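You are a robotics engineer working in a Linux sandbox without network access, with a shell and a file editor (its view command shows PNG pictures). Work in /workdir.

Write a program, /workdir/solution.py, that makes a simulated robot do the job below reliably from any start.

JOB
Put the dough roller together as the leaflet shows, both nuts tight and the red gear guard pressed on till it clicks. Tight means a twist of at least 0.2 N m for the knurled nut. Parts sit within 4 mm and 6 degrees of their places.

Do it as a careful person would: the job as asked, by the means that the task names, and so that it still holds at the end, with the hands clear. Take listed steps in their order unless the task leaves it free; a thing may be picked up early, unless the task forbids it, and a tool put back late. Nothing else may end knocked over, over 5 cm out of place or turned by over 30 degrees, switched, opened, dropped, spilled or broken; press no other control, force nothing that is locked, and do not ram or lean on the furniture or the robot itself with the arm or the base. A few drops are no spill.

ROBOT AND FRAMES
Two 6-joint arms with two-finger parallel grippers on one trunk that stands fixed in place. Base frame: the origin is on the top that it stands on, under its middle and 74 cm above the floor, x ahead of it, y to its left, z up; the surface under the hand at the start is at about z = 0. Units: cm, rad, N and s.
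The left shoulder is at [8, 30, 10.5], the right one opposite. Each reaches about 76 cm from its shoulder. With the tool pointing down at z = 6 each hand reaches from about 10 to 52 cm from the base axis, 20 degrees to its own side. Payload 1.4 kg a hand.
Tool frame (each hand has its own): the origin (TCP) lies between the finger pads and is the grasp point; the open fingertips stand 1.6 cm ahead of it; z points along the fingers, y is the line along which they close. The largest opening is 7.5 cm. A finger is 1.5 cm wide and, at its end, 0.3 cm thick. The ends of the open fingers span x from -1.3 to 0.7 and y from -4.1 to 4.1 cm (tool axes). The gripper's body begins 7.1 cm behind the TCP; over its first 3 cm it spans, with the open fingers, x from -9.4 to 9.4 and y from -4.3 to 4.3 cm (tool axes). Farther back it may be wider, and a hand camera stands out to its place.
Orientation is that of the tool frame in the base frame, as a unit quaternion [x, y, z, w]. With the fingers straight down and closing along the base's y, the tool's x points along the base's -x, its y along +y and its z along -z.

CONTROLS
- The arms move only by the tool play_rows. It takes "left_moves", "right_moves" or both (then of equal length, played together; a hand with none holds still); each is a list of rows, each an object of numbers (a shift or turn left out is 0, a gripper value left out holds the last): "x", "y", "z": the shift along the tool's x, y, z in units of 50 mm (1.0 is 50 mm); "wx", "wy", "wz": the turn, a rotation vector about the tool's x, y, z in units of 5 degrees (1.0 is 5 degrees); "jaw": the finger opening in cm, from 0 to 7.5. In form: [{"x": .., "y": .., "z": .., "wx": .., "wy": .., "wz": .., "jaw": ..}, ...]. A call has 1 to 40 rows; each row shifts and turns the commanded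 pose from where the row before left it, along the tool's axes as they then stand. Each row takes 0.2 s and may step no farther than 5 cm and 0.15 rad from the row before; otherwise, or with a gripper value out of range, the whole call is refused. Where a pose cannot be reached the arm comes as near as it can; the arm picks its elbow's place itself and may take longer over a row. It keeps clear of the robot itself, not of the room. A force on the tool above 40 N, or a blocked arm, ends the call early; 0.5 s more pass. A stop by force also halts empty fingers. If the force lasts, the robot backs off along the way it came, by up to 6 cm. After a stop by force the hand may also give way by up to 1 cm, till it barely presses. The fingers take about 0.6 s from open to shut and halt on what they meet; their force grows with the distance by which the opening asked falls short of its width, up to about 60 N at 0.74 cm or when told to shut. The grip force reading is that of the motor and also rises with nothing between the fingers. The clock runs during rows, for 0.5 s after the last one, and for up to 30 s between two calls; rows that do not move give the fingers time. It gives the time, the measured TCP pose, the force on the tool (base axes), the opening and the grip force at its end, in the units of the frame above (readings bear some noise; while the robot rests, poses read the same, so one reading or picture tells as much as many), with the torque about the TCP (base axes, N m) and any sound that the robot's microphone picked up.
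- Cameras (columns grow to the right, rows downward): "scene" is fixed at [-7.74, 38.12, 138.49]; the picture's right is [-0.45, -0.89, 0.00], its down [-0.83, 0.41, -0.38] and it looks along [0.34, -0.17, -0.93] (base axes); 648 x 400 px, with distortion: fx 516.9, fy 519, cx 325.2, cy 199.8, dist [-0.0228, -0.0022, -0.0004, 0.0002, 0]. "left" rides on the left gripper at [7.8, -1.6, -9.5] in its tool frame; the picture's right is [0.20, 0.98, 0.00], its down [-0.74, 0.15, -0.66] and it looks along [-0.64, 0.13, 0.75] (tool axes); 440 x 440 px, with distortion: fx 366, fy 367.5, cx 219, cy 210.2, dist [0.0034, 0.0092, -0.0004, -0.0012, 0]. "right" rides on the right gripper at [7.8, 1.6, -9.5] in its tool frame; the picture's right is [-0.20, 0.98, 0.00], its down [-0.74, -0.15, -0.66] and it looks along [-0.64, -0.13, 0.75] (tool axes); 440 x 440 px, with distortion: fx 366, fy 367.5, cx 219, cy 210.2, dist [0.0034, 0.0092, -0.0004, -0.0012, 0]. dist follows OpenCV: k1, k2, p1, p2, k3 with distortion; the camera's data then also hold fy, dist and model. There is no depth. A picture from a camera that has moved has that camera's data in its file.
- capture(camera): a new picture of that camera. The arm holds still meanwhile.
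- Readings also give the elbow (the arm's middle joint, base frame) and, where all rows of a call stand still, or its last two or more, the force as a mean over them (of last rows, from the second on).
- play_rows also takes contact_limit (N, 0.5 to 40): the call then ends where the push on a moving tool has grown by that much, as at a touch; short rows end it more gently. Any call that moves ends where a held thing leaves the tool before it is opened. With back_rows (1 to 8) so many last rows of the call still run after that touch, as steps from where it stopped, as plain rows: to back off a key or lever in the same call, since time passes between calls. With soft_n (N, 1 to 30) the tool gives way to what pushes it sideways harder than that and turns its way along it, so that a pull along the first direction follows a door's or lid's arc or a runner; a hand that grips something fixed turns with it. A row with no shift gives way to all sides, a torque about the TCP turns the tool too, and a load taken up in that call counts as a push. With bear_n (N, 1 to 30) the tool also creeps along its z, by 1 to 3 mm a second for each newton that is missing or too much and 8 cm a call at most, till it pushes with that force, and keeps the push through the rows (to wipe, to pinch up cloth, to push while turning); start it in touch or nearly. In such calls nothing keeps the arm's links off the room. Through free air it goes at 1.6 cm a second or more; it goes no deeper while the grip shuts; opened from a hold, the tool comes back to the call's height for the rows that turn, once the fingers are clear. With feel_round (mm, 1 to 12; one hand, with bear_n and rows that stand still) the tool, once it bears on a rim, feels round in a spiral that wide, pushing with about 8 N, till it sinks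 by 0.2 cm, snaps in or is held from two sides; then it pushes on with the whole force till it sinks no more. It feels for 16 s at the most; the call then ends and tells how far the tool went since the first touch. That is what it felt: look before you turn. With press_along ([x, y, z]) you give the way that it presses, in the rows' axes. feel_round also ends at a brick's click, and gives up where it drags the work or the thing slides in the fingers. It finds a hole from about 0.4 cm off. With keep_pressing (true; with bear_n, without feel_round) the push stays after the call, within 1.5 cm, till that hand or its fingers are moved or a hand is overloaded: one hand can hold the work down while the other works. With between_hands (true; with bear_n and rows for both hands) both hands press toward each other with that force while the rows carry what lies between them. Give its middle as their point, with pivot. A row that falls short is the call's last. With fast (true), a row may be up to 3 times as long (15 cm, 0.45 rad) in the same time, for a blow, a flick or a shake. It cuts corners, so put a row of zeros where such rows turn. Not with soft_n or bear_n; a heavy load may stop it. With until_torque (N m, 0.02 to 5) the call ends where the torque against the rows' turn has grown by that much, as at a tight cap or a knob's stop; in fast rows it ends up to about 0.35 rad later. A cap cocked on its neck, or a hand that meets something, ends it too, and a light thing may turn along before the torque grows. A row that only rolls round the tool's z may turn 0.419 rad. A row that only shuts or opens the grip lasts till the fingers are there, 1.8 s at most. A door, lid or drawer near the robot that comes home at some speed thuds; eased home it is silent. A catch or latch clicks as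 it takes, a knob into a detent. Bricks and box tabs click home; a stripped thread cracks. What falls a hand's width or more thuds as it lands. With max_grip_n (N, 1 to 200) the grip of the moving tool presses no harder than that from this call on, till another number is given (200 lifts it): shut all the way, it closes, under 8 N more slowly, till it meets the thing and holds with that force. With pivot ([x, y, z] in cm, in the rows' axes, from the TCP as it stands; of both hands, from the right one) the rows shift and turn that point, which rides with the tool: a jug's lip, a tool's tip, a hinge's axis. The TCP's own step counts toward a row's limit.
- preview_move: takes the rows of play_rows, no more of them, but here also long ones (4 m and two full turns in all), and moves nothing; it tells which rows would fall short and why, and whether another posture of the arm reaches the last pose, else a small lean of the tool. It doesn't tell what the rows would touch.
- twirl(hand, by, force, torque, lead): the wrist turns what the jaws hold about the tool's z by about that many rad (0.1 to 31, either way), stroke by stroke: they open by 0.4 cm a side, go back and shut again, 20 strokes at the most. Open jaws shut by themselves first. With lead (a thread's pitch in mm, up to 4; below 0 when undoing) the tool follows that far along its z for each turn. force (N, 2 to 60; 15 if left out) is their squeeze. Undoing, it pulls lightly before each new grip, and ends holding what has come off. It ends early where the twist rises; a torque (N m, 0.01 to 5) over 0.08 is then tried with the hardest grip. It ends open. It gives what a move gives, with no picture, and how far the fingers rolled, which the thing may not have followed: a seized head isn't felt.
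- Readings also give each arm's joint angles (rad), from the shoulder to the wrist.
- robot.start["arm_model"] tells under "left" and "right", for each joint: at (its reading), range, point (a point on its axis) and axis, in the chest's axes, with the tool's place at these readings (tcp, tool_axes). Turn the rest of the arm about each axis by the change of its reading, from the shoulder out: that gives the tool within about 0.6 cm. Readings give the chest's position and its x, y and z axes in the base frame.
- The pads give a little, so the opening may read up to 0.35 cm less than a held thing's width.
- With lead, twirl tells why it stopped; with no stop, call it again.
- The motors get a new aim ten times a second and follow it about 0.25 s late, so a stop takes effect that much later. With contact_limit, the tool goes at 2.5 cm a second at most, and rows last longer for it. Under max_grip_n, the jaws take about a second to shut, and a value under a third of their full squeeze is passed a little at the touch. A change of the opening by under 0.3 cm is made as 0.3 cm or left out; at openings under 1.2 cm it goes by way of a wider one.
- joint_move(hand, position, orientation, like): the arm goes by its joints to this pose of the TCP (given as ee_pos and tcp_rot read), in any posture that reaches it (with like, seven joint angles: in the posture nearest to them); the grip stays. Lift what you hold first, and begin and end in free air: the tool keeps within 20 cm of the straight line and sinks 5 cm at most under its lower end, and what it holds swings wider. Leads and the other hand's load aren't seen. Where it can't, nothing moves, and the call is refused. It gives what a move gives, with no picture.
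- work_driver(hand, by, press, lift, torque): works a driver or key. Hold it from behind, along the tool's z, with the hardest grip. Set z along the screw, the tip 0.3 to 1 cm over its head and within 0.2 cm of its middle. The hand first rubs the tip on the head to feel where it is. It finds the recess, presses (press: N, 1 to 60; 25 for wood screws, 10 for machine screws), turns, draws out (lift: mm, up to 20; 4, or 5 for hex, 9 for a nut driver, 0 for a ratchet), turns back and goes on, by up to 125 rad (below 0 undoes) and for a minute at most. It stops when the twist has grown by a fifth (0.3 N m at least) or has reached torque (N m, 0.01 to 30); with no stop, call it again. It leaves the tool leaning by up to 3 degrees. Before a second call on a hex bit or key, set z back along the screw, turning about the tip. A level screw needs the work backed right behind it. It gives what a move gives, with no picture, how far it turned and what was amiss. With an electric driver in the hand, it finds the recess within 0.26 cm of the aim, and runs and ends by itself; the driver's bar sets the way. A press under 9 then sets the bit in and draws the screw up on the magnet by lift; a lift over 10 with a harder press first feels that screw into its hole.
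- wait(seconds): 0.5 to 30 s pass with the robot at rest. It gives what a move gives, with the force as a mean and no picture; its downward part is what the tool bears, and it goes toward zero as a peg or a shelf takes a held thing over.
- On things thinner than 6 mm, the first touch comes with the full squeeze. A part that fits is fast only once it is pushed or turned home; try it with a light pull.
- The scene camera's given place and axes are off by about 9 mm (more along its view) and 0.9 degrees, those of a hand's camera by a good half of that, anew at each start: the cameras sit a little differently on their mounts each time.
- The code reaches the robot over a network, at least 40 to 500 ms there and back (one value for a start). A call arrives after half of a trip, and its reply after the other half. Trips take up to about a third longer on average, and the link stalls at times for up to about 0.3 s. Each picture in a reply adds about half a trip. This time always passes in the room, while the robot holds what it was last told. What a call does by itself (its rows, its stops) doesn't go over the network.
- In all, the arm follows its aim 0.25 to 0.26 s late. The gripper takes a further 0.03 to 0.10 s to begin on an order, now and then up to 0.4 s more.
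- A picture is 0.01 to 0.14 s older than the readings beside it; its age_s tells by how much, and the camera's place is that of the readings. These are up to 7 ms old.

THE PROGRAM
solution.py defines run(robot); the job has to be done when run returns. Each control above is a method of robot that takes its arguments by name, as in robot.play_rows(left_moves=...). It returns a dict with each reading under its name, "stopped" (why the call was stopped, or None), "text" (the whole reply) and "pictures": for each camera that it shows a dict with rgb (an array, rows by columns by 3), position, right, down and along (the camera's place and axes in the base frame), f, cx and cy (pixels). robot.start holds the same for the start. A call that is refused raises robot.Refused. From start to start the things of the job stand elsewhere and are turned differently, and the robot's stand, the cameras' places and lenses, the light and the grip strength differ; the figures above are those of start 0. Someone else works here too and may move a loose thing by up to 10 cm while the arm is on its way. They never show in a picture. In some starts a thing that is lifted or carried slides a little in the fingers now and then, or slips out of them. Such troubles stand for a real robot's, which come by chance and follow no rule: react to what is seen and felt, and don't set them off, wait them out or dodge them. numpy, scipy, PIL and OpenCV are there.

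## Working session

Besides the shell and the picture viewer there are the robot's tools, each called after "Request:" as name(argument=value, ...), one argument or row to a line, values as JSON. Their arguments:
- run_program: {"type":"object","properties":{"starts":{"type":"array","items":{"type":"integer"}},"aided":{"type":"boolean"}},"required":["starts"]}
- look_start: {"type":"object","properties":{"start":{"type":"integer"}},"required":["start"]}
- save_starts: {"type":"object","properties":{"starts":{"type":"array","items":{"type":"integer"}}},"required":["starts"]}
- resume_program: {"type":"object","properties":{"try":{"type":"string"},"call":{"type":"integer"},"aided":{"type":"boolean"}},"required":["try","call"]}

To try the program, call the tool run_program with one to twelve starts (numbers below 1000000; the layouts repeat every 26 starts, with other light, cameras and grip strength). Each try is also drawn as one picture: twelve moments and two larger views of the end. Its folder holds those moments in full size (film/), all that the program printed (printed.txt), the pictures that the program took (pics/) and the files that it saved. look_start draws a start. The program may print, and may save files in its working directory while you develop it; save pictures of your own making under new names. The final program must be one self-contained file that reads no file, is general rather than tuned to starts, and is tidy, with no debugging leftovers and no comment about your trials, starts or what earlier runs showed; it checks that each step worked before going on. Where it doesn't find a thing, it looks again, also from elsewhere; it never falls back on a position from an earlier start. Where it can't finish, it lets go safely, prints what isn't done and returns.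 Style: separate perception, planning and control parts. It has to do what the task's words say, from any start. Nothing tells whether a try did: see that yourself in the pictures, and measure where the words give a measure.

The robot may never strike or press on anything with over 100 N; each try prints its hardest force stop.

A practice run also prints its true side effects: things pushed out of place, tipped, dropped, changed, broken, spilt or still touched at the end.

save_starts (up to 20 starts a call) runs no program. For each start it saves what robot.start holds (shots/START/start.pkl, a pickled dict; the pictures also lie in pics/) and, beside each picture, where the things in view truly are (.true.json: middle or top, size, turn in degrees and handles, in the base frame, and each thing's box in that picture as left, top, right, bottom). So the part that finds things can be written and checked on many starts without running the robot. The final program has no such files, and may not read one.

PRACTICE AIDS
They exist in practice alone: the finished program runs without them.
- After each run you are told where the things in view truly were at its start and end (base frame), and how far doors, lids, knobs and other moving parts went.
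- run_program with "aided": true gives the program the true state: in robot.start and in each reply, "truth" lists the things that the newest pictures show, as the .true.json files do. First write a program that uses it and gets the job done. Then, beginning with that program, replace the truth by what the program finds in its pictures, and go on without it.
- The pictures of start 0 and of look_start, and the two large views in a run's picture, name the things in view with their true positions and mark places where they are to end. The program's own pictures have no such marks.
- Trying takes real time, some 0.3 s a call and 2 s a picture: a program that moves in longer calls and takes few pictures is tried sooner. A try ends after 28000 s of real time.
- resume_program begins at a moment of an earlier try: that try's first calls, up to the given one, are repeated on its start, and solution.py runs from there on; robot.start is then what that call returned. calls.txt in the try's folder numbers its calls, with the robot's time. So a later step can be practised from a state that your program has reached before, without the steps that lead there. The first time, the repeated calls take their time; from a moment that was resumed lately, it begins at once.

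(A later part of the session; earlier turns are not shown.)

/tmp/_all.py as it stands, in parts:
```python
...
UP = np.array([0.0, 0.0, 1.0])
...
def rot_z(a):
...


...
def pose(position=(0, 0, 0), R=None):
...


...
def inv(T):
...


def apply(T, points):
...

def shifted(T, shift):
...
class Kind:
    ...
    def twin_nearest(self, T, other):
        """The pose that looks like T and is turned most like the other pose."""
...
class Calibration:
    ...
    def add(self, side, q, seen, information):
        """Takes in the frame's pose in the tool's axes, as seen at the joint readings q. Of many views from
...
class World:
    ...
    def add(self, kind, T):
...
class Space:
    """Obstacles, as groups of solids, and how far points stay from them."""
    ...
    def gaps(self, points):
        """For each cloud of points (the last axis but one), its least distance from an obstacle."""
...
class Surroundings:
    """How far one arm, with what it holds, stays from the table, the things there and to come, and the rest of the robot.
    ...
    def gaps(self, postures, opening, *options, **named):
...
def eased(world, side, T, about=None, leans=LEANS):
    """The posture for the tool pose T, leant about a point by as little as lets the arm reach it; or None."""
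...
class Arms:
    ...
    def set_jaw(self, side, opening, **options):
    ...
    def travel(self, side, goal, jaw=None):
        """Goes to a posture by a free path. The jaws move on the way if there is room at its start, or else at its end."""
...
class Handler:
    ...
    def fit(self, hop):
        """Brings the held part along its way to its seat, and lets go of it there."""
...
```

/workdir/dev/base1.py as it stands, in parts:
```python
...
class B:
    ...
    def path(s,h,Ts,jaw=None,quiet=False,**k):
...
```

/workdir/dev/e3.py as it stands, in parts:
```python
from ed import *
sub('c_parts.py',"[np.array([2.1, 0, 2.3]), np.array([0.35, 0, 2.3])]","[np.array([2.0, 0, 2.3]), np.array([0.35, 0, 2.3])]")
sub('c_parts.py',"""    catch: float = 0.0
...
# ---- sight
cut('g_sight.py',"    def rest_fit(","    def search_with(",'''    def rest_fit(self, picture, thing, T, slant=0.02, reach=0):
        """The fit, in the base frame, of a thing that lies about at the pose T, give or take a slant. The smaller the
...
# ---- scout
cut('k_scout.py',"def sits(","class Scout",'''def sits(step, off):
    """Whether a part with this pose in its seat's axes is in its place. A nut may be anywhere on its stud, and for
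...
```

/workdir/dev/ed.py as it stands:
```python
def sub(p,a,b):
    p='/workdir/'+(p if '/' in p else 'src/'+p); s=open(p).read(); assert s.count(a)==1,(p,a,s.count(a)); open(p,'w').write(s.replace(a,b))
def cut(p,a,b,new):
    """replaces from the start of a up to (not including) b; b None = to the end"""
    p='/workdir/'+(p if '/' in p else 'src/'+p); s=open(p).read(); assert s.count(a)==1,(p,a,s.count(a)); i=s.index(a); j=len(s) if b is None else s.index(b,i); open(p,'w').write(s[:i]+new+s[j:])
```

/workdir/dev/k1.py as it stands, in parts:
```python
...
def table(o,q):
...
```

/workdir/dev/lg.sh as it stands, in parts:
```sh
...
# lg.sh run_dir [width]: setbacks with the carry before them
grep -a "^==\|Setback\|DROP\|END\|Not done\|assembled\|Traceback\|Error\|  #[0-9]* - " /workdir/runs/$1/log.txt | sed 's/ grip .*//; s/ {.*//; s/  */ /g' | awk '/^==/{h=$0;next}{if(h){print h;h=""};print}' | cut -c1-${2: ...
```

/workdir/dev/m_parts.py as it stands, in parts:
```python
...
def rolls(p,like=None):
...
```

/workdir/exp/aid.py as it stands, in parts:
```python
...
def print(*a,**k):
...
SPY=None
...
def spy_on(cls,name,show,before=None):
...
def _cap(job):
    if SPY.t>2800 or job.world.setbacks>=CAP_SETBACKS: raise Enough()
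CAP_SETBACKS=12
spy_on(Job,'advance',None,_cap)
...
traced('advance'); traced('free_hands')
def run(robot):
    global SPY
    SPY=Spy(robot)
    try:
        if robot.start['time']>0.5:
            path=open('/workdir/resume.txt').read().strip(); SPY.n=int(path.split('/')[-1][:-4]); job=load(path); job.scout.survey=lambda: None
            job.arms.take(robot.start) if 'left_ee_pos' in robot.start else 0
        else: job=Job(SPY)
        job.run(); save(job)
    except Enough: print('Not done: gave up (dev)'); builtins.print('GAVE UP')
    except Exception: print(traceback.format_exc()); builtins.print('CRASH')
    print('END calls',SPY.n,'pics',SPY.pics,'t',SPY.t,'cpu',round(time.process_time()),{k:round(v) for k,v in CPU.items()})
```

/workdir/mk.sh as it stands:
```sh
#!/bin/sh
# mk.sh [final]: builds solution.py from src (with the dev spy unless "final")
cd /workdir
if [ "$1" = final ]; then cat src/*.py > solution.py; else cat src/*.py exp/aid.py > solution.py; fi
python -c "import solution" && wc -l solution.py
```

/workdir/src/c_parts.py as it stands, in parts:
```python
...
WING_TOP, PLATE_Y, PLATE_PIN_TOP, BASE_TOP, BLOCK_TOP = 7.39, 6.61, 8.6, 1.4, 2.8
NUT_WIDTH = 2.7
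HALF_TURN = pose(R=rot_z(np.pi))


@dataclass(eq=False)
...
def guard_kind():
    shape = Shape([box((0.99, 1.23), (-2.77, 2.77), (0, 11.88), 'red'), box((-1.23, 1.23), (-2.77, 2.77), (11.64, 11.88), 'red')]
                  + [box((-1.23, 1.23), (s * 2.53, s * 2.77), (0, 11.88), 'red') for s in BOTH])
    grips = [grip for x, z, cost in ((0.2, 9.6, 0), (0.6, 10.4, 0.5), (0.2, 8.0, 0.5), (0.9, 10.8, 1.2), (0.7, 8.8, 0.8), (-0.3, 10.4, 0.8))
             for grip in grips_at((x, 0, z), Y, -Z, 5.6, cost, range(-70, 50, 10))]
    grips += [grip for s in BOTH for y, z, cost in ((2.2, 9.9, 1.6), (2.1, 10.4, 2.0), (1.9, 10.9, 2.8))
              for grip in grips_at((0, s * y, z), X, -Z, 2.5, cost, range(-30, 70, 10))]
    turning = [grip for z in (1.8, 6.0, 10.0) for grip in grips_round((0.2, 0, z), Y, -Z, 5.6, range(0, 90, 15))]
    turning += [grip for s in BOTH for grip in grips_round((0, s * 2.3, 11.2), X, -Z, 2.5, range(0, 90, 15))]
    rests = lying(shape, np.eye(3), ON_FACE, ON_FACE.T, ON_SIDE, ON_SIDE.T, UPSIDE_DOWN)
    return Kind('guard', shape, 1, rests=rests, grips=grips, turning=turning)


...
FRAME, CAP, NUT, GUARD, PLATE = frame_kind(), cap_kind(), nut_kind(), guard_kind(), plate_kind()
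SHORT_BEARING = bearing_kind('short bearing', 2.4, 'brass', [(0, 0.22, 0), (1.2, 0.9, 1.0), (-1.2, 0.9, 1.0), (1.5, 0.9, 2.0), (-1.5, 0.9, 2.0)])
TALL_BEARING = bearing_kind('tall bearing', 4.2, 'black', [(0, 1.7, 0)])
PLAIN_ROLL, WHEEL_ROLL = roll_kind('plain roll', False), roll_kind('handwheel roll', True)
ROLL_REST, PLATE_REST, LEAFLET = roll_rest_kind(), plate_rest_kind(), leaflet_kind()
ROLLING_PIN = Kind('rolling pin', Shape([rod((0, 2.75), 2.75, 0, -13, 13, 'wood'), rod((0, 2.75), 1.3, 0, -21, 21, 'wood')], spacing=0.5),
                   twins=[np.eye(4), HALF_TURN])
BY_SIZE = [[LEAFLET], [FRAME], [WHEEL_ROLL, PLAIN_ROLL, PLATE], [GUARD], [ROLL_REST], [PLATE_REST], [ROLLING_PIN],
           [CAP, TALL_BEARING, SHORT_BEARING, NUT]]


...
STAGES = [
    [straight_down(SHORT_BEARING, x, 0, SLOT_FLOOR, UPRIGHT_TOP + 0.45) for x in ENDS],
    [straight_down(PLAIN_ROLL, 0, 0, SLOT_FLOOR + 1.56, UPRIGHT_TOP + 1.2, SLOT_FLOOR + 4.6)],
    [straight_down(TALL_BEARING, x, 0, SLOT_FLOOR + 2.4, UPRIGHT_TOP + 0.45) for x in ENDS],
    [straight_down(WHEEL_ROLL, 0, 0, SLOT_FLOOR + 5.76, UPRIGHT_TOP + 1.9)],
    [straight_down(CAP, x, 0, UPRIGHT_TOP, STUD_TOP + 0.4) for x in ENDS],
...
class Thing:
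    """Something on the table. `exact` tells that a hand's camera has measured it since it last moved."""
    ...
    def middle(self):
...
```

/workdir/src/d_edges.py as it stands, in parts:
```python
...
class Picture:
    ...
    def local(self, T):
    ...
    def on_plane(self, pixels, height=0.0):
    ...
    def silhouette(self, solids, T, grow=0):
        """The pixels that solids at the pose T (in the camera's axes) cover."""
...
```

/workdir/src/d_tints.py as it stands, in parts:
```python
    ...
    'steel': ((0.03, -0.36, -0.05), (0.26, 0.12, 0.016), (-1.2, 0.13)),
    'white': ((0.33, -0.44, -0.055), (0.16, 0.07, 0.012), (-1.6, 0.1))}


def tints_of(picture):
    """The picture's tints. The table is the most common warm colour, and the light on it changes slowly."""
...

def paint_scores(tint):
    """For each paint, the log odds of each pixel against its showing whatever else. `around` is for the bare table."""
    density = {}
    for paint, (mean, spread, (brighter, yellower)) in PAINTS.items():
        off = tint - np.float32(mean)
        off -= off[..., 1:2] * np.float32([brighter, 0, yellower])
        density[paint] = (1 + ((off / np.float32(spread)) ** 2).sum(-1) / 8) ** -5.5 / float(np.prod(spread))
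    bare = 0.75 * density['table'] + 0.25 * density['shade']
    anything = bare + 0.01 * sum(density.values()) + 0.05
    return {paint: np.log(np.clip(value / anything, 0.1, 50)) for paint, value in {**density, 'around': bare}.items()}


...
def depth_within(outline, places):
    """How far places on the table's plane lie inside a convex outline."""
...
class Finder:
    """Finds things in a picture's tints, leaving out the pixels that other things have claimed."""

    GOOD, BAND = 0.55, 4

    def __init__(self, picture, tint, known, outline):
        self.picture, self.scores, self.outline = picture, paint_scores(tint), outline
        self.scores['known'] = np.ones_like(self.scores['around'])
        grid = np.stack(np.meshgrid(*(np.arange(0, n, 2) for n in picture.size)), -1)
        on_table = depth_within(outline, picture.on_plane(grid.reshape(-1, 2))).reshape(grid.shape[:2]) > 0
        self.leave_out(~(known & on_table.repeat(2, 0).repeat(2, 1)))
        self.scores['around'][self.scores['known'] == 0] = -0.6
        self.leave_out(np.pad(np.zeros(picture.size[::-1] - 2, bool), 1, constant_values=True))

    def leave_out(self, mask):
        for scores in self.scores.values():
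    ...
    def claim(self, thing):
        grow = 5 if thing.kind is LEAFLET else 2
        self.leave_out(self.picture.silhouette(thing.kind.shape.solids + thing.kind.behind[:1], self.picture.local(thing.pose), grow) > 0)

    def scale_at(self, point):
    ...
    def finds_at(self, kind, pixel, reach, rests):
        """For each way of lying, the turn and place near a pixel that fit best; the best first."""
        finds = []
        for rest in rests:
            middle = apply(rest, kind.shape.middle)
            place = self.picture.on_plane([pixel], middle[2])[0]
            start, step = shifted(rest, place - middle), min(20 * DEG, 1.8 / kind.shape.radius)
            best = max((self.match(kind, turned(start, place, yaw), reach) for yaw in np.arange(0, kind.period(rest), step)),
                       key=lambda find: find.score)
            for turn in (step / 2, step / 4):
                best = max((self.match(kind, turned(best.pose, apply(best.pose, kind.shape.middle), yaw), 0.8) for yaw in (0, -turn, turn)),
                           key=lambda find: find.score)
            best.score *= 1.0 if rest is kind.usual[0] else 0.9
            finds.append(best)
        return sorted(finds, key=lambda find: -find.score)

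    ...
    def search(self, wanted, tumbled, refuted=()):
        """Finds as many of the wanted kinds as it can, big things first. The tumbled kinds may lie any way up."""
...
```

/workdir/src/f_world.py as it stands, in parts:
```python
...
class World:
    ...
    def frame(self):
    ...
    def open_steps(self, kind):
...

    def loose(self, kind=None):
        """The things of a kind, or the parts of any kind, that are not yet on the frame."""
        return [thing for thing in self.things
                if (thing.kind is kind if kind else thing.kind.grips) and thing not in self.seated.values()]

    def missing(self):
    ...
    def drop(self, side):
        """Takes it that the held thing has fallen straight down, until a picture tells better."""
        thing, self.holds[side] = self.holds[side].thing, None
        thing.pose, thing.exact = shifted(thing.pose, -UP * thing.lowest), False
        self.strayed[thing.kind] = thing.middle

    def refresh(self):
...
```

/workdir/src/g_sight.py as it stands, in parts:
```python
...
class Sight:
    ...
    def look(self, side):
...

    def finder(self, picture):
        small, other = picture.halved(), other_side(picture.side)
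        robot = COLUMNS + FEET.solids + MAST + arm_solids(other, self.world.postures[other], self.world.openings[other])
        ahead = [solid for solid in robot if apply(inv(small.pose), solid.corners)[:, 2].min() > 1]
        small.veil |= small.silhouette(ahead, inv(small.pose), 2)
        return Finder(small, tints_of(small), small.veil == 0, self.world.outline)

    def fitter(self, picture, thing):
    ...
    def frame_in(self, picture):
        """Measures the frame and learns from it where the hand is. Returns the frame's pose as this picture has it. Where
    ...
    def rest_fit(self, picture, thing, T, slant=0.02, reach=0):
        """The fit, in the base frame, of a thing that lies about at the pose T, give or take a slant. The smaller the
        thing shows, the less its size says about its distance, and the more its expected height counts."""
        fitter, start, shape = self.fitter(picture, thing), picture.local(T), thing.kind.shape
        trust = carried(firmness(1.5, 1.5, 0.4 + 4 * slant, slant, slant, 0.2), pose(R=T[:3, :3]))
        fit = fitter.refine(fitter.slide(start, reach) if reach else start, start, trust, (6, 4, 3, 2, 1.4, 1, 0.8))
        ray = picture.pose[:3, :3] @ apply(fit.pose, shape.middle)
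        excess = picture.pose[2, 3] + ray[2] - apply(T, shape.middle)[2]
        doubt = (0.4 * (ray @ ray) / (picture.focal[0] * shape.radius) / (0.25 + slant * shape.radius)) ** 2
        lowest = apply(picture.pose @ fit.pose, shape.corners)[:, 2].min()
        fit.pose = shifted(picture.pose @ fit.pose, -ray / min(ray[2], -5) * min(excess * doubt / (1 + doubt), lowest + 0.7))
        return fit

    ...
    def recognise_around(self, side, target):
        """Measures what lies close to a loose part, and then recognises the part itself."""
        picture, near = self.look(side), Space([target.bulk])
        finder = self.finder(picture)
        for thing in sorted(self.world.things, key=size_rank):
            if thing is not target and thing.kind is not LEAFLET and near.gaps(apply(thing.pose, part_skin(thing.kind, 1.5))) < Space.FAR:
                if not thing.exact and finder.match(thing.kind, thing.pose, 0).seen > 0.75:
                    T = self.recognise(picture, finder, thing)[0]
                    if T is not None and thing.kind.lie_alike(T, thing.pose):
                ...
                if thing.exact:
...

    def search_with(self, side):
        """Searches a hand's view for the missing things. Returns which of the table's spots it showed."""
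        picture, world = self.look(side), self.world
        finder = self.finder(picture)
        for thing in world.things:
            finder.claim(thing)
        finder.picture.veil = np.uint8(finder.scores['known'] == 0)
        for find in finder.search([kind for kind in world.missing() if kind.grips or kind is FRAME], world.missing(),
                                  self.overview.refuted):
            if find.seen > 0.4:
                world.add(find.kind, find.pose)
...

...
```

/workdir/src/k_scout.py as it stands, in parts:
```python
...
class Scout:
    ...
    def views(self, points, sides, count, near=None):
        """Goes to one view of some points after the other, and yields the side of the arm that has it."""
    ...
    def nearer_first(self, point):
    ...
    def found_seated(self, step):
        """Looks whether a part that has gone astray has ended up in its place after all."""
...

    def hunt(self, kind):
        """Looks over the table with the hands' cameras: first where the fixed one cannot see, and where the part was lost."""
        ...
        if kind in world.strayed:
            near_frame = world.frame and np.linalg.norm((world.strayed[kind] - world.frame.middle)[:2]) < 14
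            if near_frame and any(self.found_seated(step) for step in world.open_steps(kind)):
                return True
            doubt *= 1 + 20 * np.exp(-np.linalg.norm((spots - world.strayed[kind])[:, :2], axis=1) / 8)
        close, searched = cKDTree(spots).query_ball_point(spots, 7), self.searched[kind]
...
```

View /workdir/runs/026_start9/film/11_2448s.png

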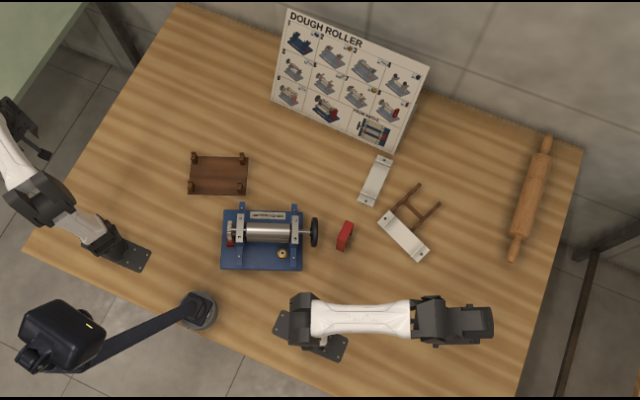

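```bash
cd /workdir/dev; cat > _e.py <<'E'
from ed import *
sub('c_parts.py',"((2.2, 9.9, 1.6), (2.1, 10.4, 2.0), (1.9, 10.9, 2.8))","((2.2, 10.4, 2.0), (1.9, 10.9, 3.6))")
sub('c_parts.py',"""HALF_TURN = pose(R=rot_z(np.pi))
""","""HALF_TURN = pose(R=rot_z(np.pi))
BASE_CORNERS = np.array([(x, y, BASE_TOP) for x in (-9.89, 12.39) for y in (-8.39, 8.39)])
""")
sub('d_tints.py','''    'white': ((0.33, -0.44, -0.055), (0.16, 0.07, 0.012), (-1.6, 0.1))}
''','''    'white': ((0.33, -0.44, -0.055), (0.16, 0.07, 0.012), (-1.6, 0.1))}
BARE_TABLE, BARE_BASE = {'table': 0.75, 'shade': 0.25}, {'blue': 0.6, 'white': 0.2, 'table': 0.1, 'shade': 0.1}
''')
sub('d_tints.py','''def paint_scores(tint):
    """For each paint, the log odds of each pixel against its showing whatever else. `around` is for the bare table."""''','''def paint_scores(tint, ground=BARE_TABLE):
    """For each paint, the log odds of each pixel against its showing whatever else. `around` is for the bare ground."""''')
sub('d_tints.py',"""    bare = 0.75 * density['table'] + 0.25 * density['shade']
""","""    bare = sum(share * density[paint] for paint, share in ground.items())
""")
sub('d_tints.py','''    """Finds things in a picture's tints, leaving out the pixels that other things have claimed."""

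    GOOD, BAND = 0.55, 4

    def __init__(self, picture, tint, known, outline):
        self.picture, self.scores, self.outline = picture, paint_scores(tint), outline
''','''    """Finds things in a picture's tints, leaving out the pixels that other things have claimed. They lie within an
    outline, on the table or on the frame's base."""

    GOOD, BAND = 0.55, 4

    def __init__(self, picture, tint, known, outline, on_base=False):
        self.picture, self.outline, self.on_base = picture, outline, on_base
        self.scores = paint_scores(tint, BARE_BASE if on_base else BARE_TABLE)
''')
sub('d_tints.py',"""        on_table = depth_within(outline, picture.on_plane(grid.reshape(-1, 2))).reshape(grid.shape[:2]) > 0
        self.leave_out(~(known & on_table.repeat(2, 0).repeat(2, 1)))
""","""        within = depth_within(outline, picture.on_plane(grid.reshape(-1, 2), BASE_TOP * on_base)).reshape(grid.shape[:2]) > 0
        self.leave_out(~(known & within.repeat(2, 0).repeat(2, 1)))
""")
sub('d_tints.py',"""        grow = 5 if thing.kind is LEAFLET else 2
        self.leave_out(self.picture.silhouette(thing.kind.shape.solids + thing.kind.behind[:1], self.picture.local(thing.pose), grow) > 0)
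""","""        grow, solids = 5 if thing.kind is LEAFLET else 2, thing.kind.shape.solids + thing.kind.behind[:1]
        if self.on_base and thing.kind is FRAME:
            solids = solids[1:]
        self.leave_out(self.picture.silhouette(solids, self.picture.local(thing.pose), grow) > 0)
""")
sub('d_tints.py',"""            place = self.picture.on_plane([pixel], middle[2])[0]
""","""            place = self.picture.on_plane([pixel], middle[2] + BASE_TOP * self.on_base)[0]
""")
sub('f_world.py','''    def loose(self, kind=None):''','''    def is_on_base(self, thing):
        """Whether a part has fallen on the frame's base."""
        over = self.frame and depth_within(apply(self.frame.pose, BASE_CORNERS)[:, :2], thing.middle) > 0
        return bool(over and thing.kind.grips and thing.lowest < BASE_TOP + 0.8)

    def loose(self, kind=None):''')
sub('f_world.py',"""        thing.pose, thing.exact = shifted(thing.pose, -UP * thing.lowest), False
""","""        thing.pose, thing.exact = shifted(thing.pose, -UP * thing.lowest), False
        thing.pose = shifted(thing.pose, UP * BASE_TOP * self.is_on_base(thing))
""")
sub('g_sight.py',"""    def finder(self, picture):
""","""    def finder(self, picture, on_base=False):
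""")
sub('g_sight.py',"""        return Finder(small, tints_of(small), small.veil == 0, self.world.outline)
""","""        outline = apply(self.world.frame.pose, BASE_CORNERS * 1.25)[:, :2] if on_base else self.world.outline
        return Finder(small, tints_of(small), small.veil == 0, outline, on_base)
""")
sub('g_sight.py',"""        lowest = apply(picture.pose @ fit.pose, shape.corners)[:, 2].min()
        fit.pose = shifted(picture.pose @ fit.pose, -ray / min(ray[2], -5) * min(excess * doubt / (1 + doubt), lowest + 0.7))
""","""        floor = BASE_TOP + 0.05 if self.world.is_on_base(Thing(thing.kind, T)) else -0.7
        spare = apply(picture.pose @ fit.pose, shape.corners)[:, 2].min() - floor
        fit.pose = shifted(picture.pose @ fit.pose, -ray / min(ray[2], -5) * min(excess * doubt / (1 + doubt), spare))
""")
sub('g_sight.py',"""        picture, near = self.look(side), Space([target.bulk])
        finder = self.finder(picture)
""","""        picture, near, on_base = self.look(side), Space([target.bulk]), self.world.is_on_base(target)
        if on_base:
            self.frame_in(picture)
        finder = self.finder(picture, on_base)
""")
sub('g_sight.py','''    def search_with(self, side):
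        """Searches a hand's view for the missing things. Returns which of the table's spots it showed."""
        picture, world = self.look(side), self.world
        finder = self.finder(picture)
''','''    def search_with(self, side, on_base=False):
        """Searches a hand's view for the missing things. Returns which of the table's spots it showed."""
        picture, world = self.look(side), self.world
        finder, kinds = self.finder(picture, on_base), SMALL_PARTS if on_base else [FRAME] + [stage[0].kind for stage in STAGES]
''')
sub('g_sight.py',"""        for find in finder.search([kind for kind in world.missing() if kind.grips or kind is FRAME], world.missing(),
                                  self.overview.refuted):
""","""        for find in finder.search([kind for kind in world.missing() if kind in kinds], world.missing(), self.overview.refuted):
""")
sub('c_parts.py',"""BY_SIZE = [[LEAFLET], [FRAME], [WHEEL_ROLL, PLAIN_ROLL, PLATE], [GUARD], [ROLL_REST], [PLATE_REST], [ROLLING_PIN],
           [CAP, TALL_BEARING, SHORT_BEARING, NUT]]
""","""SMALL_PARTS = [CAP, TALL_BEARING, SHORT_BEARING, NUT]
BY_SIZE = [[LEAFLET], [FRAME], [WHEEL_ROLL, PLAIN_ROLL, PLATE], [GUARD], [ROLL_REST], [PLATE_REST], [ROLLING_PIN], SMALL_PARTS]
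""")
sub('k_scout.py','''    def hunt(self, kind):''','''    def found_on_base(self, kind):
        """Looks whether a small part that has gone astray has fallen on the frame's base, on either side of the rolls."""
        for s in BOTH if kind in SMALL_PARTS else ():
            points = apply(self.world.frame.pose, [(x, 4.5 * s, BASE_TOP + 0.5) for x in (-4.5, 0, 4.5, 11)])
            for side in self.views(points, self.nearer_first(points[1]), 2):
                self.sight.search_with(side, on_base=True)
                if self.world.loose(kind):
                    return True
        return False

    def hunt(self, kind):''')
sub('k_scout.py',"""            near_frame = world.frame and np.linalg.norm((world.strayed[kind] - world.frame.middle)[:2]) < 14
            if near_frame and any(self.found_seated(step) for step in world.open_steps(kind)):
                return True
""","""            near_frame = world.frame and np.linalg.norm((world.strayed[kind] - world.frame.middle)[:2]) < 20
            if near_frame and (any(map(self.found_seated, world.open_steps(kind))) or self.found_on_base(kind)):
                return True
""")
E
python _e.py; cd ..; sed -n 120,140p exp/aid.py; grep -n "def on_plane" -A8 src/d_edges.py; grep -n "def silhouette" -A14 src/d_edges.py
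```

```text
            job.arms.take(robot.start) if 'left_ee_pos' in robot.start else 0
        else: job=Job(SPY)
        job.run(); save(job)
    except Enough: print('Not done: gave up (dev)'); builtins.print('GAVE UP')
    except Exception: print(traceback.format_exc()); builtins.print('CRASH')
    print('END calls',SPY.n,'pics',SPY.pics,'t',SPY.t,'cpu',round(time.process_time()),{k:round(v) for k,v in CPU.items()})
51:    def on_plane(self, pixels, height=0.0):
52-        rays = self.rays(pixels) @ self.pose[:3, :3].T
53-        return self.pose[:3, 3] + rays * (height - self.pose[2, 3]) / np.minimum(rays[:, 2:], -0.02)
54-
55-    def shows(self, pixels, border=3):
56-        inside = ((pixels >= border) & (pixels <= self.size - 1 - border)).all(-1)
57-        column, row = np.moveaxis(np.clip(np.round(pixels), 0, self.size - 1).astype(int), -1, 0)
58-        return inside & (self.veil[row, column] == 0)
59-
60:    def silhouette(self, solids, T, grow=0):
61-        """The pixels that solids at the pose T (in the camera's axes) cover."""
62-        mask = np.zeros_like(self.veil)
63-        for solid in solids:
64-            corners = apply(T, solid.corners)
65-            if corners[:, 2].max() > 1:
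66-                hull = cv2.convexHull(np.round(self.pixels(corners) * 16).astype(np.int32))
67-                cv2.fillConvexPoly(mask, hull, 1, shift=4)
68-        return cv2.dilate(mask, disc(grow)) if grow else mask
69-
70-    @functools.cached_property
71-    def edge_maps(self):
72-        """For eight directions, how near each pixel is to an edge across that direction."""
73-        maps = []
74-        for a in np.arange(8) * np.pi / 8:
```

```bash
cd /workdir; cat > dev/_e.py <<'E'
from ed import *
sub('exp/aid.py',"def run(robot):","""DROPPED=set()
def _sabotage(h,hop):
    if not os.path.exists('/workdir/sabotage.txt') or hop.step.kind not in SMALL_PARTS or hop.step.kind in DROPPED: return
    DROPPED.add(hop.step.kind); w,side=h.world,hop.side; hold=w.holds[side]; rng=np.random.default_rng(int(abs(w.frame.pose[0,3])*1000)+len(DROPPED))
    seat=hop.step.kind.twin_nearest(hop.step.seat,inv(w.frame.pose)@hop.goal)
    for _ in range(40):
        at=np.array([rng.uniform(-5,5),rng.choice([-1,1])*rng.uniform(3.5,6),rng.uniform(11,15)]); P=seat.copy(); P[:3,3]=at; T=w.frame.pose@P@inv(hold.pose)
        q=eased(w,side,T)
        if q is not None and Surroundings(w,side).gaps(q[None],6.)[0]>1: break
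    else: return
    h.arms.travel(side,q); print('SABOTAGE',at); w.holds[side]=None; h.arms.set_jaw(side,6); w.holds[side]=hold; h.arms.set_jaw(side,0)
spy_on(Handler,'fit',None,_sabotage)
spy_on(Scout,'found_on_base',lambda s,out,k: print(f'  #{SPY.n} found_on_base',out))
def run(robot):""")
E
cd dev; python _e.py; cd ..; touch sabotage.txt; ./mk.sh; cd dev; timeout 500 python plan.py 5 2>&1 | tail -3
```

```text
2890 solution.py
 5  L2.6 L4.7 | L1.1 | L5.4 R7.8 L4.8 | L0.9 | L2.4 L7.4 L4.5 | L4.4s20 L5.3s17 | L14.2 | R3.9 L0.9 R13.6 L10.0 |  60s paths 13s ahead 2s
```

```bash
cd /workdir; sed -i 's/SPY.t>2800/SPY.t>3400/; s/^CAP_SETBACKS=12/CAP_SETBACKS=16/' exp/aid.py; ./mk.sh
```

```text
2890 solution.py
```

Request:
run_program(
  starts=[215,218,219,220,222,227,228,214],
)

```text
start 215: the program ran to its end; ended at 901 s after 244 calls; force stops 0; side effects: none; picture: runs/037_start215/film.png
truly, at the start (base frame, cm): roller frame middle [30.7, -16.4, 6.9], turned 10.0 degrees; short bearing middle [51.3, -32.2, 1.2], turned -81.0 degrees; tall bearing middle [14.3, -52.1, 2.1], turned 9.0 degrees; bearing cap middle [14.6, -44.1, 0.6], turned 115.0 degrees; short bearing middle [35.7, -31.7, 1.2], turned -69.0 degrees; tall bearing middle [27.5, -35.2, 2.1], turned -62.0 degrees; bearing cap middle [36.6, -55.6, 0.6], turned 11.0 degrees; plain roll middle [36.3, 11.5, 4.6], turned -69.0 degrees; handwheel roll middle [43.8, 16.9, 4.6], turned -68.0 degrees; feed plate middle [49.9, -51.1, 0.9], turned -15.0 degrees; feed plate middle [26.7, -56.8, 0.9], turned -79.0 degrees; knurled nut middle [26.5, 0.4, 0.9], turned -164.0 degrees; knurled nut middle [25.8, 16.7, 0.9], turned -105.0 degrees; gear guard middle [7.9,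 -9.4, 6.0], turned -33.0 degrees; roll rest middle [40.2, 14.1, 2.4], turned -69.0 degrees; plate rest middle [44.6, -40.0, 0.6], turned -90.0 degrees
truly, at the end (base frame, cm): roller frame middle [30.7, -16.4, 6.9], turned 10.0 degrees; tall bearing middle [22.5, -18.0, 9.0], turned -170.0 degrees; bearing cap middle [14.6, -44.1, 0.6], turned 115.0 degrees; short bearing middle [36.4, -15.4, 5.7], turned 10.0 degrees; tall bearing middle [24.7, -13.2, 3.5], turned 10.0 degrees; bearing cap middle [36.6, -55.6, 0.6], turned 11.0 degrees; plain roll middle [30.5, -16.6, 6.1], turned 10.0 degrees; handwheel roll middle [43.8, 16.9, 4.6], turned -69.0 degrees; feed plate middle [49.9, -51.1, 0.9], turned -15.0 degrees; feed plate middle [26.7, -56.8, 0.9], turned -79.0 degrees; knurled nut middle [26.5, 0.4, 0.9], turned -164.0 degrees; knurled nut middle [25.8, 16.7, 0.9], turned -105.0 degrees; gear guard middle [7.9, -9.4, 6.0], turned -33.0 degrees; plate rest middle [44.6, -40.0, 0.6], turned -90.0 degrees
GAVE UP

start 218: the program ran to its end; ended at 1832 s after 784 calls; force stops 0; side effects: none; picture: runs/037_start218/film.png
truly, at the start (base frame, cm): roller frame middle [35.2, 12.1, 6.9], turned -79.0 degrees; tall bearing middle [7.3, -12.6, 2.1], turned 24.0 degrees; bearing cap middle [44.9, -24.7, 0.6], turned -23.0 degrees; short bearing middle [17.3, -30.4, 1.2], turned 17.0 degrees; tall bearing middle [20.0, -16.6, 2.1], turned 85.0 degrees; bearing cap middle [58.6, 14.3, 0.6], turned 69.0 degrees; plain roll middle [42.8, 42.6, 4.6], turned -76.0 degrees; handwheel roll middle [51.0, 46.9, 4.6], turned -76.0 degrees; feed plate middle [39.9, -27.9, 0.9], turned 78.0 degrees; feed plate middle [57.5, -6.9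, 0.9], turned -72.0 degrees; knurled nut middle [49.4, 15.1, 0.9], turned -157.0 degrees; knurled nut middle [20.6, 8.3, 0.9], turned -138.0 degrees; gear guard middle [12.0, 48.2, 6.0], turned -71.0 degrees; plate rest middle [41.8, -14.9, 0.6], turned -91.0 degrees; roll rest middle [47.0, 44.7, 2.4], turned -76.0 degrees; rolling pin middle [66.6, -43.0, 2.8], turned 0.0 degrees
truly, at the end (base frame, cm): roller frame middle [35.2, 12.1, 6.9], turned -79.0 degrees; tall bearing middle [33.6, 20.3, 9.0], turned 101.0 degrees; bearing cap middle [33.6, 20.4, 11.8], turned -79.0 degrees; tall bearing middle [36.4, 6.4, 9.0], turned 101.0 degrees; bearing cap middle [36.3, 6.3, 11.8], turned 102.0 degrees; plain roll middle [35.3, 12.2, 6.1], turned -78.0 degrees; handwheel roll middle [34.8, 14.6, 10.3], turned -79.0 degrees; feed plate middle [28.4, 11.9, 8.3], turned 101.0 degrees; feed plate middle [41.4, 14.7, 8.3], turned -78.0 degrees; knurled nut middle [31.1, 19.8, 13.2], turned -167.0 degrees; knurled nut middle [33.9, 5.9, 13.2], turned -85.0 degrees; gear guard middle [36.9, 3.4, 7.4], turned -79.0 degrees; roll rest middle [46.5, 44.6, 2.4], turned -76.0 degrees

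start 219: the program ran to its end; ended at 1924 s after 697 calls; force stops 0; side effects: roller cap0 was dropped, not set down; roller nut0 was dropped, not set down; roller low1 was dropped, not set down; picture: runs/037_start219/film.png
truly, at the start (base frame, cm): roller frame middle [24.9, 35.7, 6.9], turned 175.0 degrees; short bearing middle [57.2, 2.1, 1.2], turned 140.0 degrees; tall bearing middle [11.1, -2.1, 2.1], turned -35.0 degrees; bearing cap middle [22.5, 18.4, 0.6], turned -90.0 degrees; short bearing middle [24.5, 12.9, 1.2], turned 169.0 degrees; tall bearing middle [41.6, 38.0, 2.1], turned -87.0 degrees; bearing cap middle [33.3, -4.2, 0.6], turned 154.0 degrees; plain roll middle [46.0, 54.5, 4.6], turned -99.0 degrees; handwheel roll middle [55.2, 55.2, 4.6], turned -99.0 degrees; feed plate middle [34.7, 12.5, 2.0], turned 59.0 degrees; feed plate middle [58.1, 19.7, 0.9], turned 66.0 degrees; knurled nut middle [20.0, 50.0, 0.9], turned -127.0 degrees; knurled nut middle [30.5, 62.6, 0.9], turned 98.0 degrees; gear guard middle [25.1, 72.8, 6.0], turned 20.0 degrees; plate rest middle [42.4, 8.5, 0.6], turned -89.0 degrees; rolling pin middle [66.6, -23.0, 2.8], turned 0.0 degrees
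truly, at the end (base frame, cm): roller frame middle [24.9, 35.7, 6.9], turned 175.0 degrees; short bearing middle [19.1, 36.2, 5.7], turned -5.0 degrees; tall bearing middle [19.2, 36.3, 9.0], turned 175.0 degrees; bearing cap middle [19.2, 36.2, 11.8], turned 175.0 degrees; short bearing middle [33.3, 35.0, 5.7], turned 174.0 degrees; tall bearing middle [33.3, 35.0, 9.0], turned 175.0 degrees; bearing cap middle [33.3, 35.0, 11.8], turned -5.0 degrees; plain roll middle [25.1, 35.7, 6.1], turned 175.0 degrees; handwheel roll middle [27.6, 35.5, 10.3], turned 175.0 degrees; feed plate middle [26.7, 42.1, 8.3], turned 175.0 degrees; feed plate middle [25.7, 29.1, 8.3], turned 175.0 degrees; knurled nut middle [19.3, 38.7, 13.2], turned -70.0 degrees; knurled nut middle [33.5, 37.4, 13.2], turned 17.0 degrees; gear guard middle [16.0, 36.5, 7.4], turned 175.0 degrees; roll rest middle [49.1, 54.1, 2.4], turned -100.0 degrees

start 220: the program ran to its end; ended at 1492 s after 585 calls; force stops 0; side effects: roller nut0 was dropped, not set down; roller low1 was dropped, not set down; roller cap1 was dropped, not set down; picture: runs/037_start220/film.png
truly, at the start (base frame, cm): roller frame middle [35.2, 13.6, 6.9], turned -164.0 degrees; short bearing middle [28.3, -29.1, 1.2], turned 113.0 degrees; tall bearing middle [12.5, -9.5, 2.1], turned 83.0 degrees; bearing cap middle [33.5, -4.8, 0.6], turned 10.0 degrees; short bearing middle [13.6, -2.5, 1.2], turned 124.0 degrees; tall bearing middle [59.1, 4.5, 2.1], turned 44.0 degrees; bearing cap middle [13.2, 8.9, 0.6], turned 36.0 degrees; plain roll middle [35.0, 41.7, 4.6], turned -74.0 degrees; handwheel roll middle [43.0, 46.3, 4.6], turned -74.0 degrees; feed plate middle [48.7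, -24.4, 1.7], turned -116.0 degrees; feed plate middle [57.5, 19.4, 0.9], turned 74.0 degrees; knurled nut middle [27.9, 57.1, 0.9], turned -11.0 degrees; knurled nut middle [60.4, 36.0, 0.9], turned 119.0 degrees; gear guard middle [15.2, 46.6, 6.0], turned -112.0 degrees; roll rest middle [39.1, 44.0, 2.4], turned -74.0 degrees; plate rest middle [46.2, -14.4, 0.6], turned -116.0 degrees
truly, at the end (base frame, cm): roller frame middle [35.3, 13.5, 6.9], turned -164.0 degrees; short bearing middle [29.7, 11.8, 5.7], turned -164.0 degrees; tall bearing middle [29.6, 11.8, 9.0], turned 16.0 degrees; bearing cap middle [29.7, 12.0, 11.8], turned 16.0 degrees; bearing cap middle [43.3, 15.8, 11.8], turned 16.0 degrees; plain roll middle [35.5, 13.6, 6.1], turned -164.0 degrees; handwheel roll middle [37.5, 14.1, 10.3], turned -164.0 degrees; feed plate middle [48.7, -24.4, 1.7], turned -116.0 degrees; feed plate middle [57.5, 19.4, 0.9], turned 74.0 degrees; knurled nut middle [24.4, 18.1, 2.3], turned 50.0 degrees; knurled nut middle [42.6, 18.3, 13.2], turned 116.0 degrees; gear guard middle [15.2, 46.6, 6.0], turned -112.0 degrees; roll rest middle [39.1, 44.0, 2.4], turned -74.0 degrees
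GAVE UP

start 222: the program ran to its end; ended at 1903 s after 788 calls; force stops 0; side effects: none; picture: runs/037_start222/film.png
truly, at the start (base frame, cm): roller frame middle [25.4, -3.8, 6.9], turned 118.0 degrees; short bearing middle [13.6, -42.6, 1.2], turned 131.0 degrees; tall bearing middle [29.7, -31.6, 2.1], turned 108.0 degrees; bearing cap middle [49.5, -9.2, 0.6], turned 125.0 degrees; short bearing middle [44.3, -20.3, 1.2], turned 109.0 degrees; bearing cap middle [28.1, -22.4, 0.6], turned 110.0 degrees; plain roll middle [34.2, 23.5, 4.6], turned -99.0 degrees; handwheel roll middle [43.4, 24.4, 4.6], turned -99.0 degrees; feed plate middle [43.2, -44.0, 1.6], turned -58.0 degrees; feed plate middle [53.4, -27.9, 2.1], turned 0.0 degrees; knurled nut middle [47.3, 4.0, 0.9], turned 61.0 degrees; knurled nut middle [42.5, -1.7, 0.9], turned 34.0 degrees; gear guard middle [60.1, 6.9, 6.0], turned 110.0 degrees; roll rest middle [38.9, 23.9, 2.4], turned -99.0 degrees; plate rest middle [46.5, -33.2, 0.6], turned -81.0 degrees; leaflet middle [76.0, -6.9, 13.3], turned -93.0 degrees
truly, at the end (base frame, cm): roller frame middle [25.4, -3.9, 6.9], turned 118.0 degrees; bearing cap middle [29.3, -11.2, 11.8], turned 119.0 degrees; tall bearing middle [22.6, 1.4, 9.0], turned -62.0 degrees; bearing cap middle [22.5, 1.3, 11.8], turned 119.0 degrees; plain roll middle [25.4, -3.9, 6.1], turned 118.0 degrees; handwheel roll middle [26.7, -6.0, 10.3], turned 118.0 degrees; feed plate middle [31.7, -1.8, 8.3], turned -61.0 degrees; feed plate middle [20.3, -8.1, 8.3], turned 118.0 degrees; knurled nut middle [24.8, 2.5, 13.2], turned 13.0 degrees; knurled nut middle [31.6, -10.0, 13.2], turned 47.0 degrees; gear guard middle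 [21.2, 4.0, 7.4], turned 118.0 degrees; plate rest middle [46.5, -33.2, 0.6], turned -82.0 degrees

start 227: the program ran to its end; ended at 2673 s after 1077 calls; force stops 0; side effects: roller low1 was dropped, not set down; roller cap0 was dropped, not set down; roller nut0 was dropped, not set down; picture: runs/037_start227/film.png
truly, at the start (base frame, cm): roller frame middle [44.7, 25.0, 6.9], turned 85.0 degrees; short bearing middle [44.3, -3.9, 1.2], turned 175.0 degrees; tall bearing middle [29.8, 18.1, 2.1], turned 149.0 degrees; bearing cap middle [29.5, 5.1, 0.6], turned 175.0 degrees; short bearing middle [30.3, -8.8, 1.2], turned -135.0 degrees; tall bearing middle [20.9, 21.7, 2.1], turned 31.0 degrees; bearing cap middle [20.7, -6.3, 0.6], turned 87.0 degrees; plain roll middle [67.9, 14.8, 4.6], turned -162.0 degrees; handwheel roll middle [72.8, 6.9, 4.6], turned -162.0 degrees; feed plate middle [6.0, 13.4, 1.8], turned 8.0 degrees; feed plate middle [19.6, -3.4, 1.9], turned 64.0 degrees; knurled nut middle [60.7, -17.9, 0.9], turned 91.0 degrees; knurled nut middle [74.5, 25.0, 0.9], turned 69.0 degrees; gear guard middle [45.2, 7.9, 6.0], turned 32.0 degrees; leaflet middle [40.0, -33.8, 13.3], turned -176.0 degrees; roll rest middle [70.3, 10.7, 2.4], turned -162.0 degrees
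truly, at the end (base frame, cm): roller frame middle [44.8, 25.0, 6.9], turned 85.0 degrees; bearing cap middle [44.0, 16.7, 11.8], turned -95.0 degrees; tall bearing middle [45.3, 30.8, 9.0], turned 85.0 degrees; bearing cap middle [45.2, 30.9, 11.8], turned 85.0 degrees; plain roll middle [44.8, 24.8, 6.1], turned 85.0 degrees; handwheel roll middle [44.6, 22.4, 10.3], turned 85.0 degrees; feed plate middle [22.6, -6.0, 0.9], turned 78.0 degrees; feed plate middle [30.5, 12.2, 0.9], turned 85.0 degrees; knurled nut middle [47.8, 19.2, 2.3], turned -174.0 degrees; knurled nut middle [47.8, 30.6, 13.2], turned 47.0 degrees; gear guard middle [44.9, 7.6, 6.0], turned 38.0 degrees; leaflet middle [40.3, -35.4, 13.3], turned -180.0 degrees
GAVE UP

start 228: the program ran to its end; ended at 1228 s after 431 calls; force stops 0; side effects: none; picture: runs/037_start228/film.png
truly, at the start (base frame, cm): roller frame middle [20.4, -12.0, 6.9], turned 10.0 degrees; short bearing middle [11.3, -36.9, 1.2], turned -111.0 degrees; tall bearing middle [13.2, -61.4, 2.1], turned 38.0 degrees; bearing cap middle [31.5, -59.6, 0.6], turned -33.0 degrees; short bearing middle [30.7, -29.9, 1.2], turned -55.0 degrees; tall bearing middle [26.9, -42.6, 2.1], turned -58.0 degrees; bearing cap middle [51.7, -53.7, 0.6], turned 92.0 degrees; plain roll middle [36.3, 15.9, 4.6], turned -94.0 degrees; handwheel roll middle [45.4, 17.4, 4.6], turned -94.0 degrees; feed plate middle [51.2, -30.5, 1.5], turned 88.0 degrees; feed plate middle [53.4, -45.5, 1.6], turned -9.0 degrees; knurled nut middle [49.8, -17.7, 0.9], turned 72.0 degrees; knurled nut middle [13.7, 20.5, 0.9], turned -20.0 degrees; gear guard middle [18.6, 3.4, 6.0], turned -72.0 degrees; roll rest middle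 [41.0, 16.6, 2.4], turned -94.0 degrees; plate rest middle [41.4, -40.7, 0.6], turned -90.0 degrees
truly, at the end (base frame, cm): roller frame middle [20.4, -12.0, 6.9], turned 10.0 degrees; short bearing middle [12.2, -13.5, 5.7], turned 10.0 degrees; tall bearing middle [7.7, -1.6, 1.2], turned 102.0 degrees; bearing cap middle [31.5, -59.6, 0.6], turned -33.0 degrees; short bearing middle [26.2, -11.1, 5.7], turned -170.0 degrees; tall bearing middle [26.2, -11.1, 9.0], turned 10.0 degrees; bearing cap middle [51.7, -53.7, 0.6], turned 92.0 degrees; plain roll middle [20.2, -12.2, 6.1], turned 10.0 degrees; handwheel roll middle [45.4, 17.4, 4.6], turned -94.0 degrees; feed plate middle [43.9, -25.8, 0.9], turned 147.0 degrees; feed plate middle [53.4, -45.5, 1.6], turned -9.0 degrees; knurled nut middle [49.8, -17.7, 0.9], turned 72.0 degrees; knurled nut middle [13.7, 20.5, 0.9], turned -20.0 degrees; gear guard middle [18.8, 3.6, 6.0], turned -73.0 degrees; plate rest middle [41.4, -40.7, 0.6], turned -90.0 degrees
GAVE UP

start 214: the program ran to its end; ended at 2020 s after 891 calls; force stops 0; side effects: roller nut0 was dropped, not set down; roller low1 was dropped, not set down; roller cap1 was dropped, not set down; picture: runs/037_start214/film.png
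truly, at the start (base frame, cm): roller frame middle [33.4, 23.8, 6.9], turned -2.0 degrees; short bearing middle [14.5, -26.4, 1.2], turned 162.0 degrees; tall bearing middle [41.7, -15.4, 2.1], turned 18.0 degrees; bearing cap middle [52.9, 1.3, 0.6], turned -18.0 degrees; short bearing middle [15.2, -1.3, 1.2], turned 25.0 degrees; tall bearing middle [4.9, 13.9, 2.1], turned -107.0 degrees; bearing cap middle [25.1, -22.5, 0.6], turned 133.0 degrees; plain roll middle [27.2, 50.9, 4.6], turned -84.0 degrees; handwheel roll middle [35.9, 54.0, 4.6], turned -84.0 degrees; feed plate middle [29.5, -19.9, 1.7], turned -66.0 degrees; feed plate middle [43.0, 5.8, 0.9], turned 172.0 degrees; knurled nut middle [14.6, 26.8, 0.9], turned -174.0 degrees; knurled nut middle [49.8, 29.7, 0.9], turned 2.0 degrees; gear guard middle [19.9, 52.4, 6.0], turned -25.0 degrees; rolling pin middle [61.6, -38.0, 2.8], turned 0.0 degrees; plate rest middle [39.6, -5.0, 0.6], turned -90.0 degrees
truly, at the end (base frame, cm): roller frame middle [33.4, 23.8, 6.9], turned -2.0 degrees; tall bearing middle [39.2, 23.5, 9.0], turned 178.0 degrees; bearing cap middle [39.1, 23.5, 11.8], turned 178.0 degrees; tall bearing middle [24.9, 24.0, 9.0], turned 178.0 degrees; bearing cap middle [25.1, 24.1, 11.8], turned 178.0 degrees; handwheel roll middle [30.7, 23.9, 10.3], turned -2.0 degrees; feed plate middle [32.4, 30.4, 8.3], turned -2.0 degrees; feed plate middle [31.9, 17.2, 8.3], turned 178.0 degrees; knurled nut middle [39.1, 21.1, 13.2], turned 40.0 degrees; knurled nut middle [24.9, 21.5, 13.2], turned -3.0 degrees; gear guard middle [42.3, 23.5, 7.4], turned -2.0 degrees; roll rest middle [31.4, 52.3, 2.4], turned -84.0 degrees
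```

```bash
cd /workdir; for s in 215 218 219 220 222 227 228 214; do echo "--- $s"; grep -a "SABOT\|Setback\|found_on_base\|BUG\|Error\|assembled\|Not done" runs/037_start$s/log.txt | sed 's/Setback: the //; s/  */ /g' | cut -c1-60 | uniq -c | awk '{$1=($1>1?$1"x":""); printf "%s;",$0}'; echo; done
```

```text
--- 215
 SABOTAGE [ 0.7 3.75 13.5 ]; short bearing slipped out of the fingers; SABOTAGE [-4.18 4.34 14.9 ]; tall bearing slipped out of the fingers;14x Setback: no way to bring the tall bearing to its place; Not done: gave up (dev);
--- 218
 SABOTAGE [-1.64 5.7 13.84]; short bearing slipped out of the fingers;2x fingers do not get round the short bearing; SABOTAGE [ 2.17 -5.22 14.48]; tall bearing slipped out of the fingers; SABOTAGE [ 0.76 -4.65 13.19]; cap slipped out of the fingers; fingers missed the cap; cap is not where the hand expects it; cap is not where it was; #382 found_on_base True; fingers do not get round the cap; fingers missed the cap; fingers do not get round the cap; Setback: no way to bring the cap to its place; SABOTAGE [ 0.86 -5.81 12.75]; nut slipped out of the fingers; The dough roller is assembled.;
--- 219
 SABOTAGE [ 2.32 4.82 12.86]; short bearing slipped out of the fingers; SABOTAGE [ 0.5 3.75 12.75]; tall bearing slipped out of the fingers; tall bearing is not where it was; Setback: no free path for the left arm; SABOTAGE [-2.86 -4.46 14.86]; cap slipped out of the fingers; SABOTAGE [-2.09 -4.98 14.64]; nut slipped out of the fingers; plate slipped out of the fingers; The dough roller is assembled.;
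--- 220
 SABOTAGE [ 1.5 -4.66 14.41]; short bearing slipped out of the fingers; SABOTAGE [-3.03 -4.01 12.43]; tall bearing slipped out of the fingers; SABOTAGE [ 3.19 -5.03 13.97]; cap slipped out of the fingers; cap is not where it was; SABOTAGE [-2.83 -4.66 14.72]; nut slipped out of the fingers; nut is not to be seen on the frame; #536 found_on_base True;10x Setback: no way to bring the nut to its place; Not done: gave up (dev);
--- 222
 SABOTAGE [ 3.49 4.43 12.08]; short bearing slipped out of the fingers; short bearing is not where the hand expects it; plain roll does not go in; SABOTAGE [ 3.1 3.69 13.29]; tall bearing slipped out of the fingers; tall bearing is not where it was; SABOTAGE [ 0.94 5.8 13.79]; cap slipped out of the fingers; SABOTAGE [ 0.84 -4.4 14.28]; nut slipped out of the fingers; nut does not sit well between the fingers; The dough roller is assembled.;
--- 227
 SABOTAGE [-2.75 4.09 14.13]; short bearing slipped out of the fingers; SABOTAGE [-0.9 -5.85 13.47]; tall bearing slipped out of the fingers; SABOTAGE [-2.75 4.09 14.13]; cap slipped out of the fingers; cap is not where it was; SABOTAGE [-3.92 -3.92 14.6 ]; nut slipped out of the fingers; nut is not where it was; #546 found_on_base False; plate slipped out of the fingers; #601 found_on_base False; #661 found_on_base False; Setback: no nut is to be found; #709 found_on_base False; Setback: no nut is to be found; #755 found_on_base False; Setback: no nut is to be found; #801 found_on_base False; Setback: no nut is to be found; #849 found_on_base False; Setback: no nut is to be found; #902 found_on_base False; Setback: no nut is to be found; #950 found_on_base False; Setback: no nut is to be found; #1002 found_on_base False; Setback: no nut is to be found; #1050 found_on_base False; Setback: no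 nut is to be found; Not done: gave up (dev);
--- 228
 SABOTAGE [ 2.28 -3.88 14.81]; short bearing slipped out of the fingers; #80 found_on_base False; #146 found_on_base False; short bearing is not where the hand expects it; short bearing is not where it was; Setback: no short bearing is to be found; short bearing does not come up; SABOTAGE [-3.23 3.72 14.92]; tall bearing slipped out of the fingers; tall bearing is not where it was;9x Setback: no way to bring the tall bearing to its place; Not done: gave up (dev);
--- 214
 SABOTAGE [-2.09 5.6 13.69]; short bearing slipped out of the fingers; short bearing is not where the hand expects it; SABOTAGE [ 2.15 -4.12 11.29]; tall bearing slipped out of the fingers; SABOTAGE [ 1.64 4.47 14.14]; cap slipped out of the fingers; cap is not where it was; cap does not sit well between the fingers;3x Setback: no free spot for the cap; cap is not to be seen on the frame; cap is not where the hand expects it; SABOTAGE [ 4.21 4.82 13.24]; nut slipped out of the fingers; guard does not click; The dough roller is assembled.;
```

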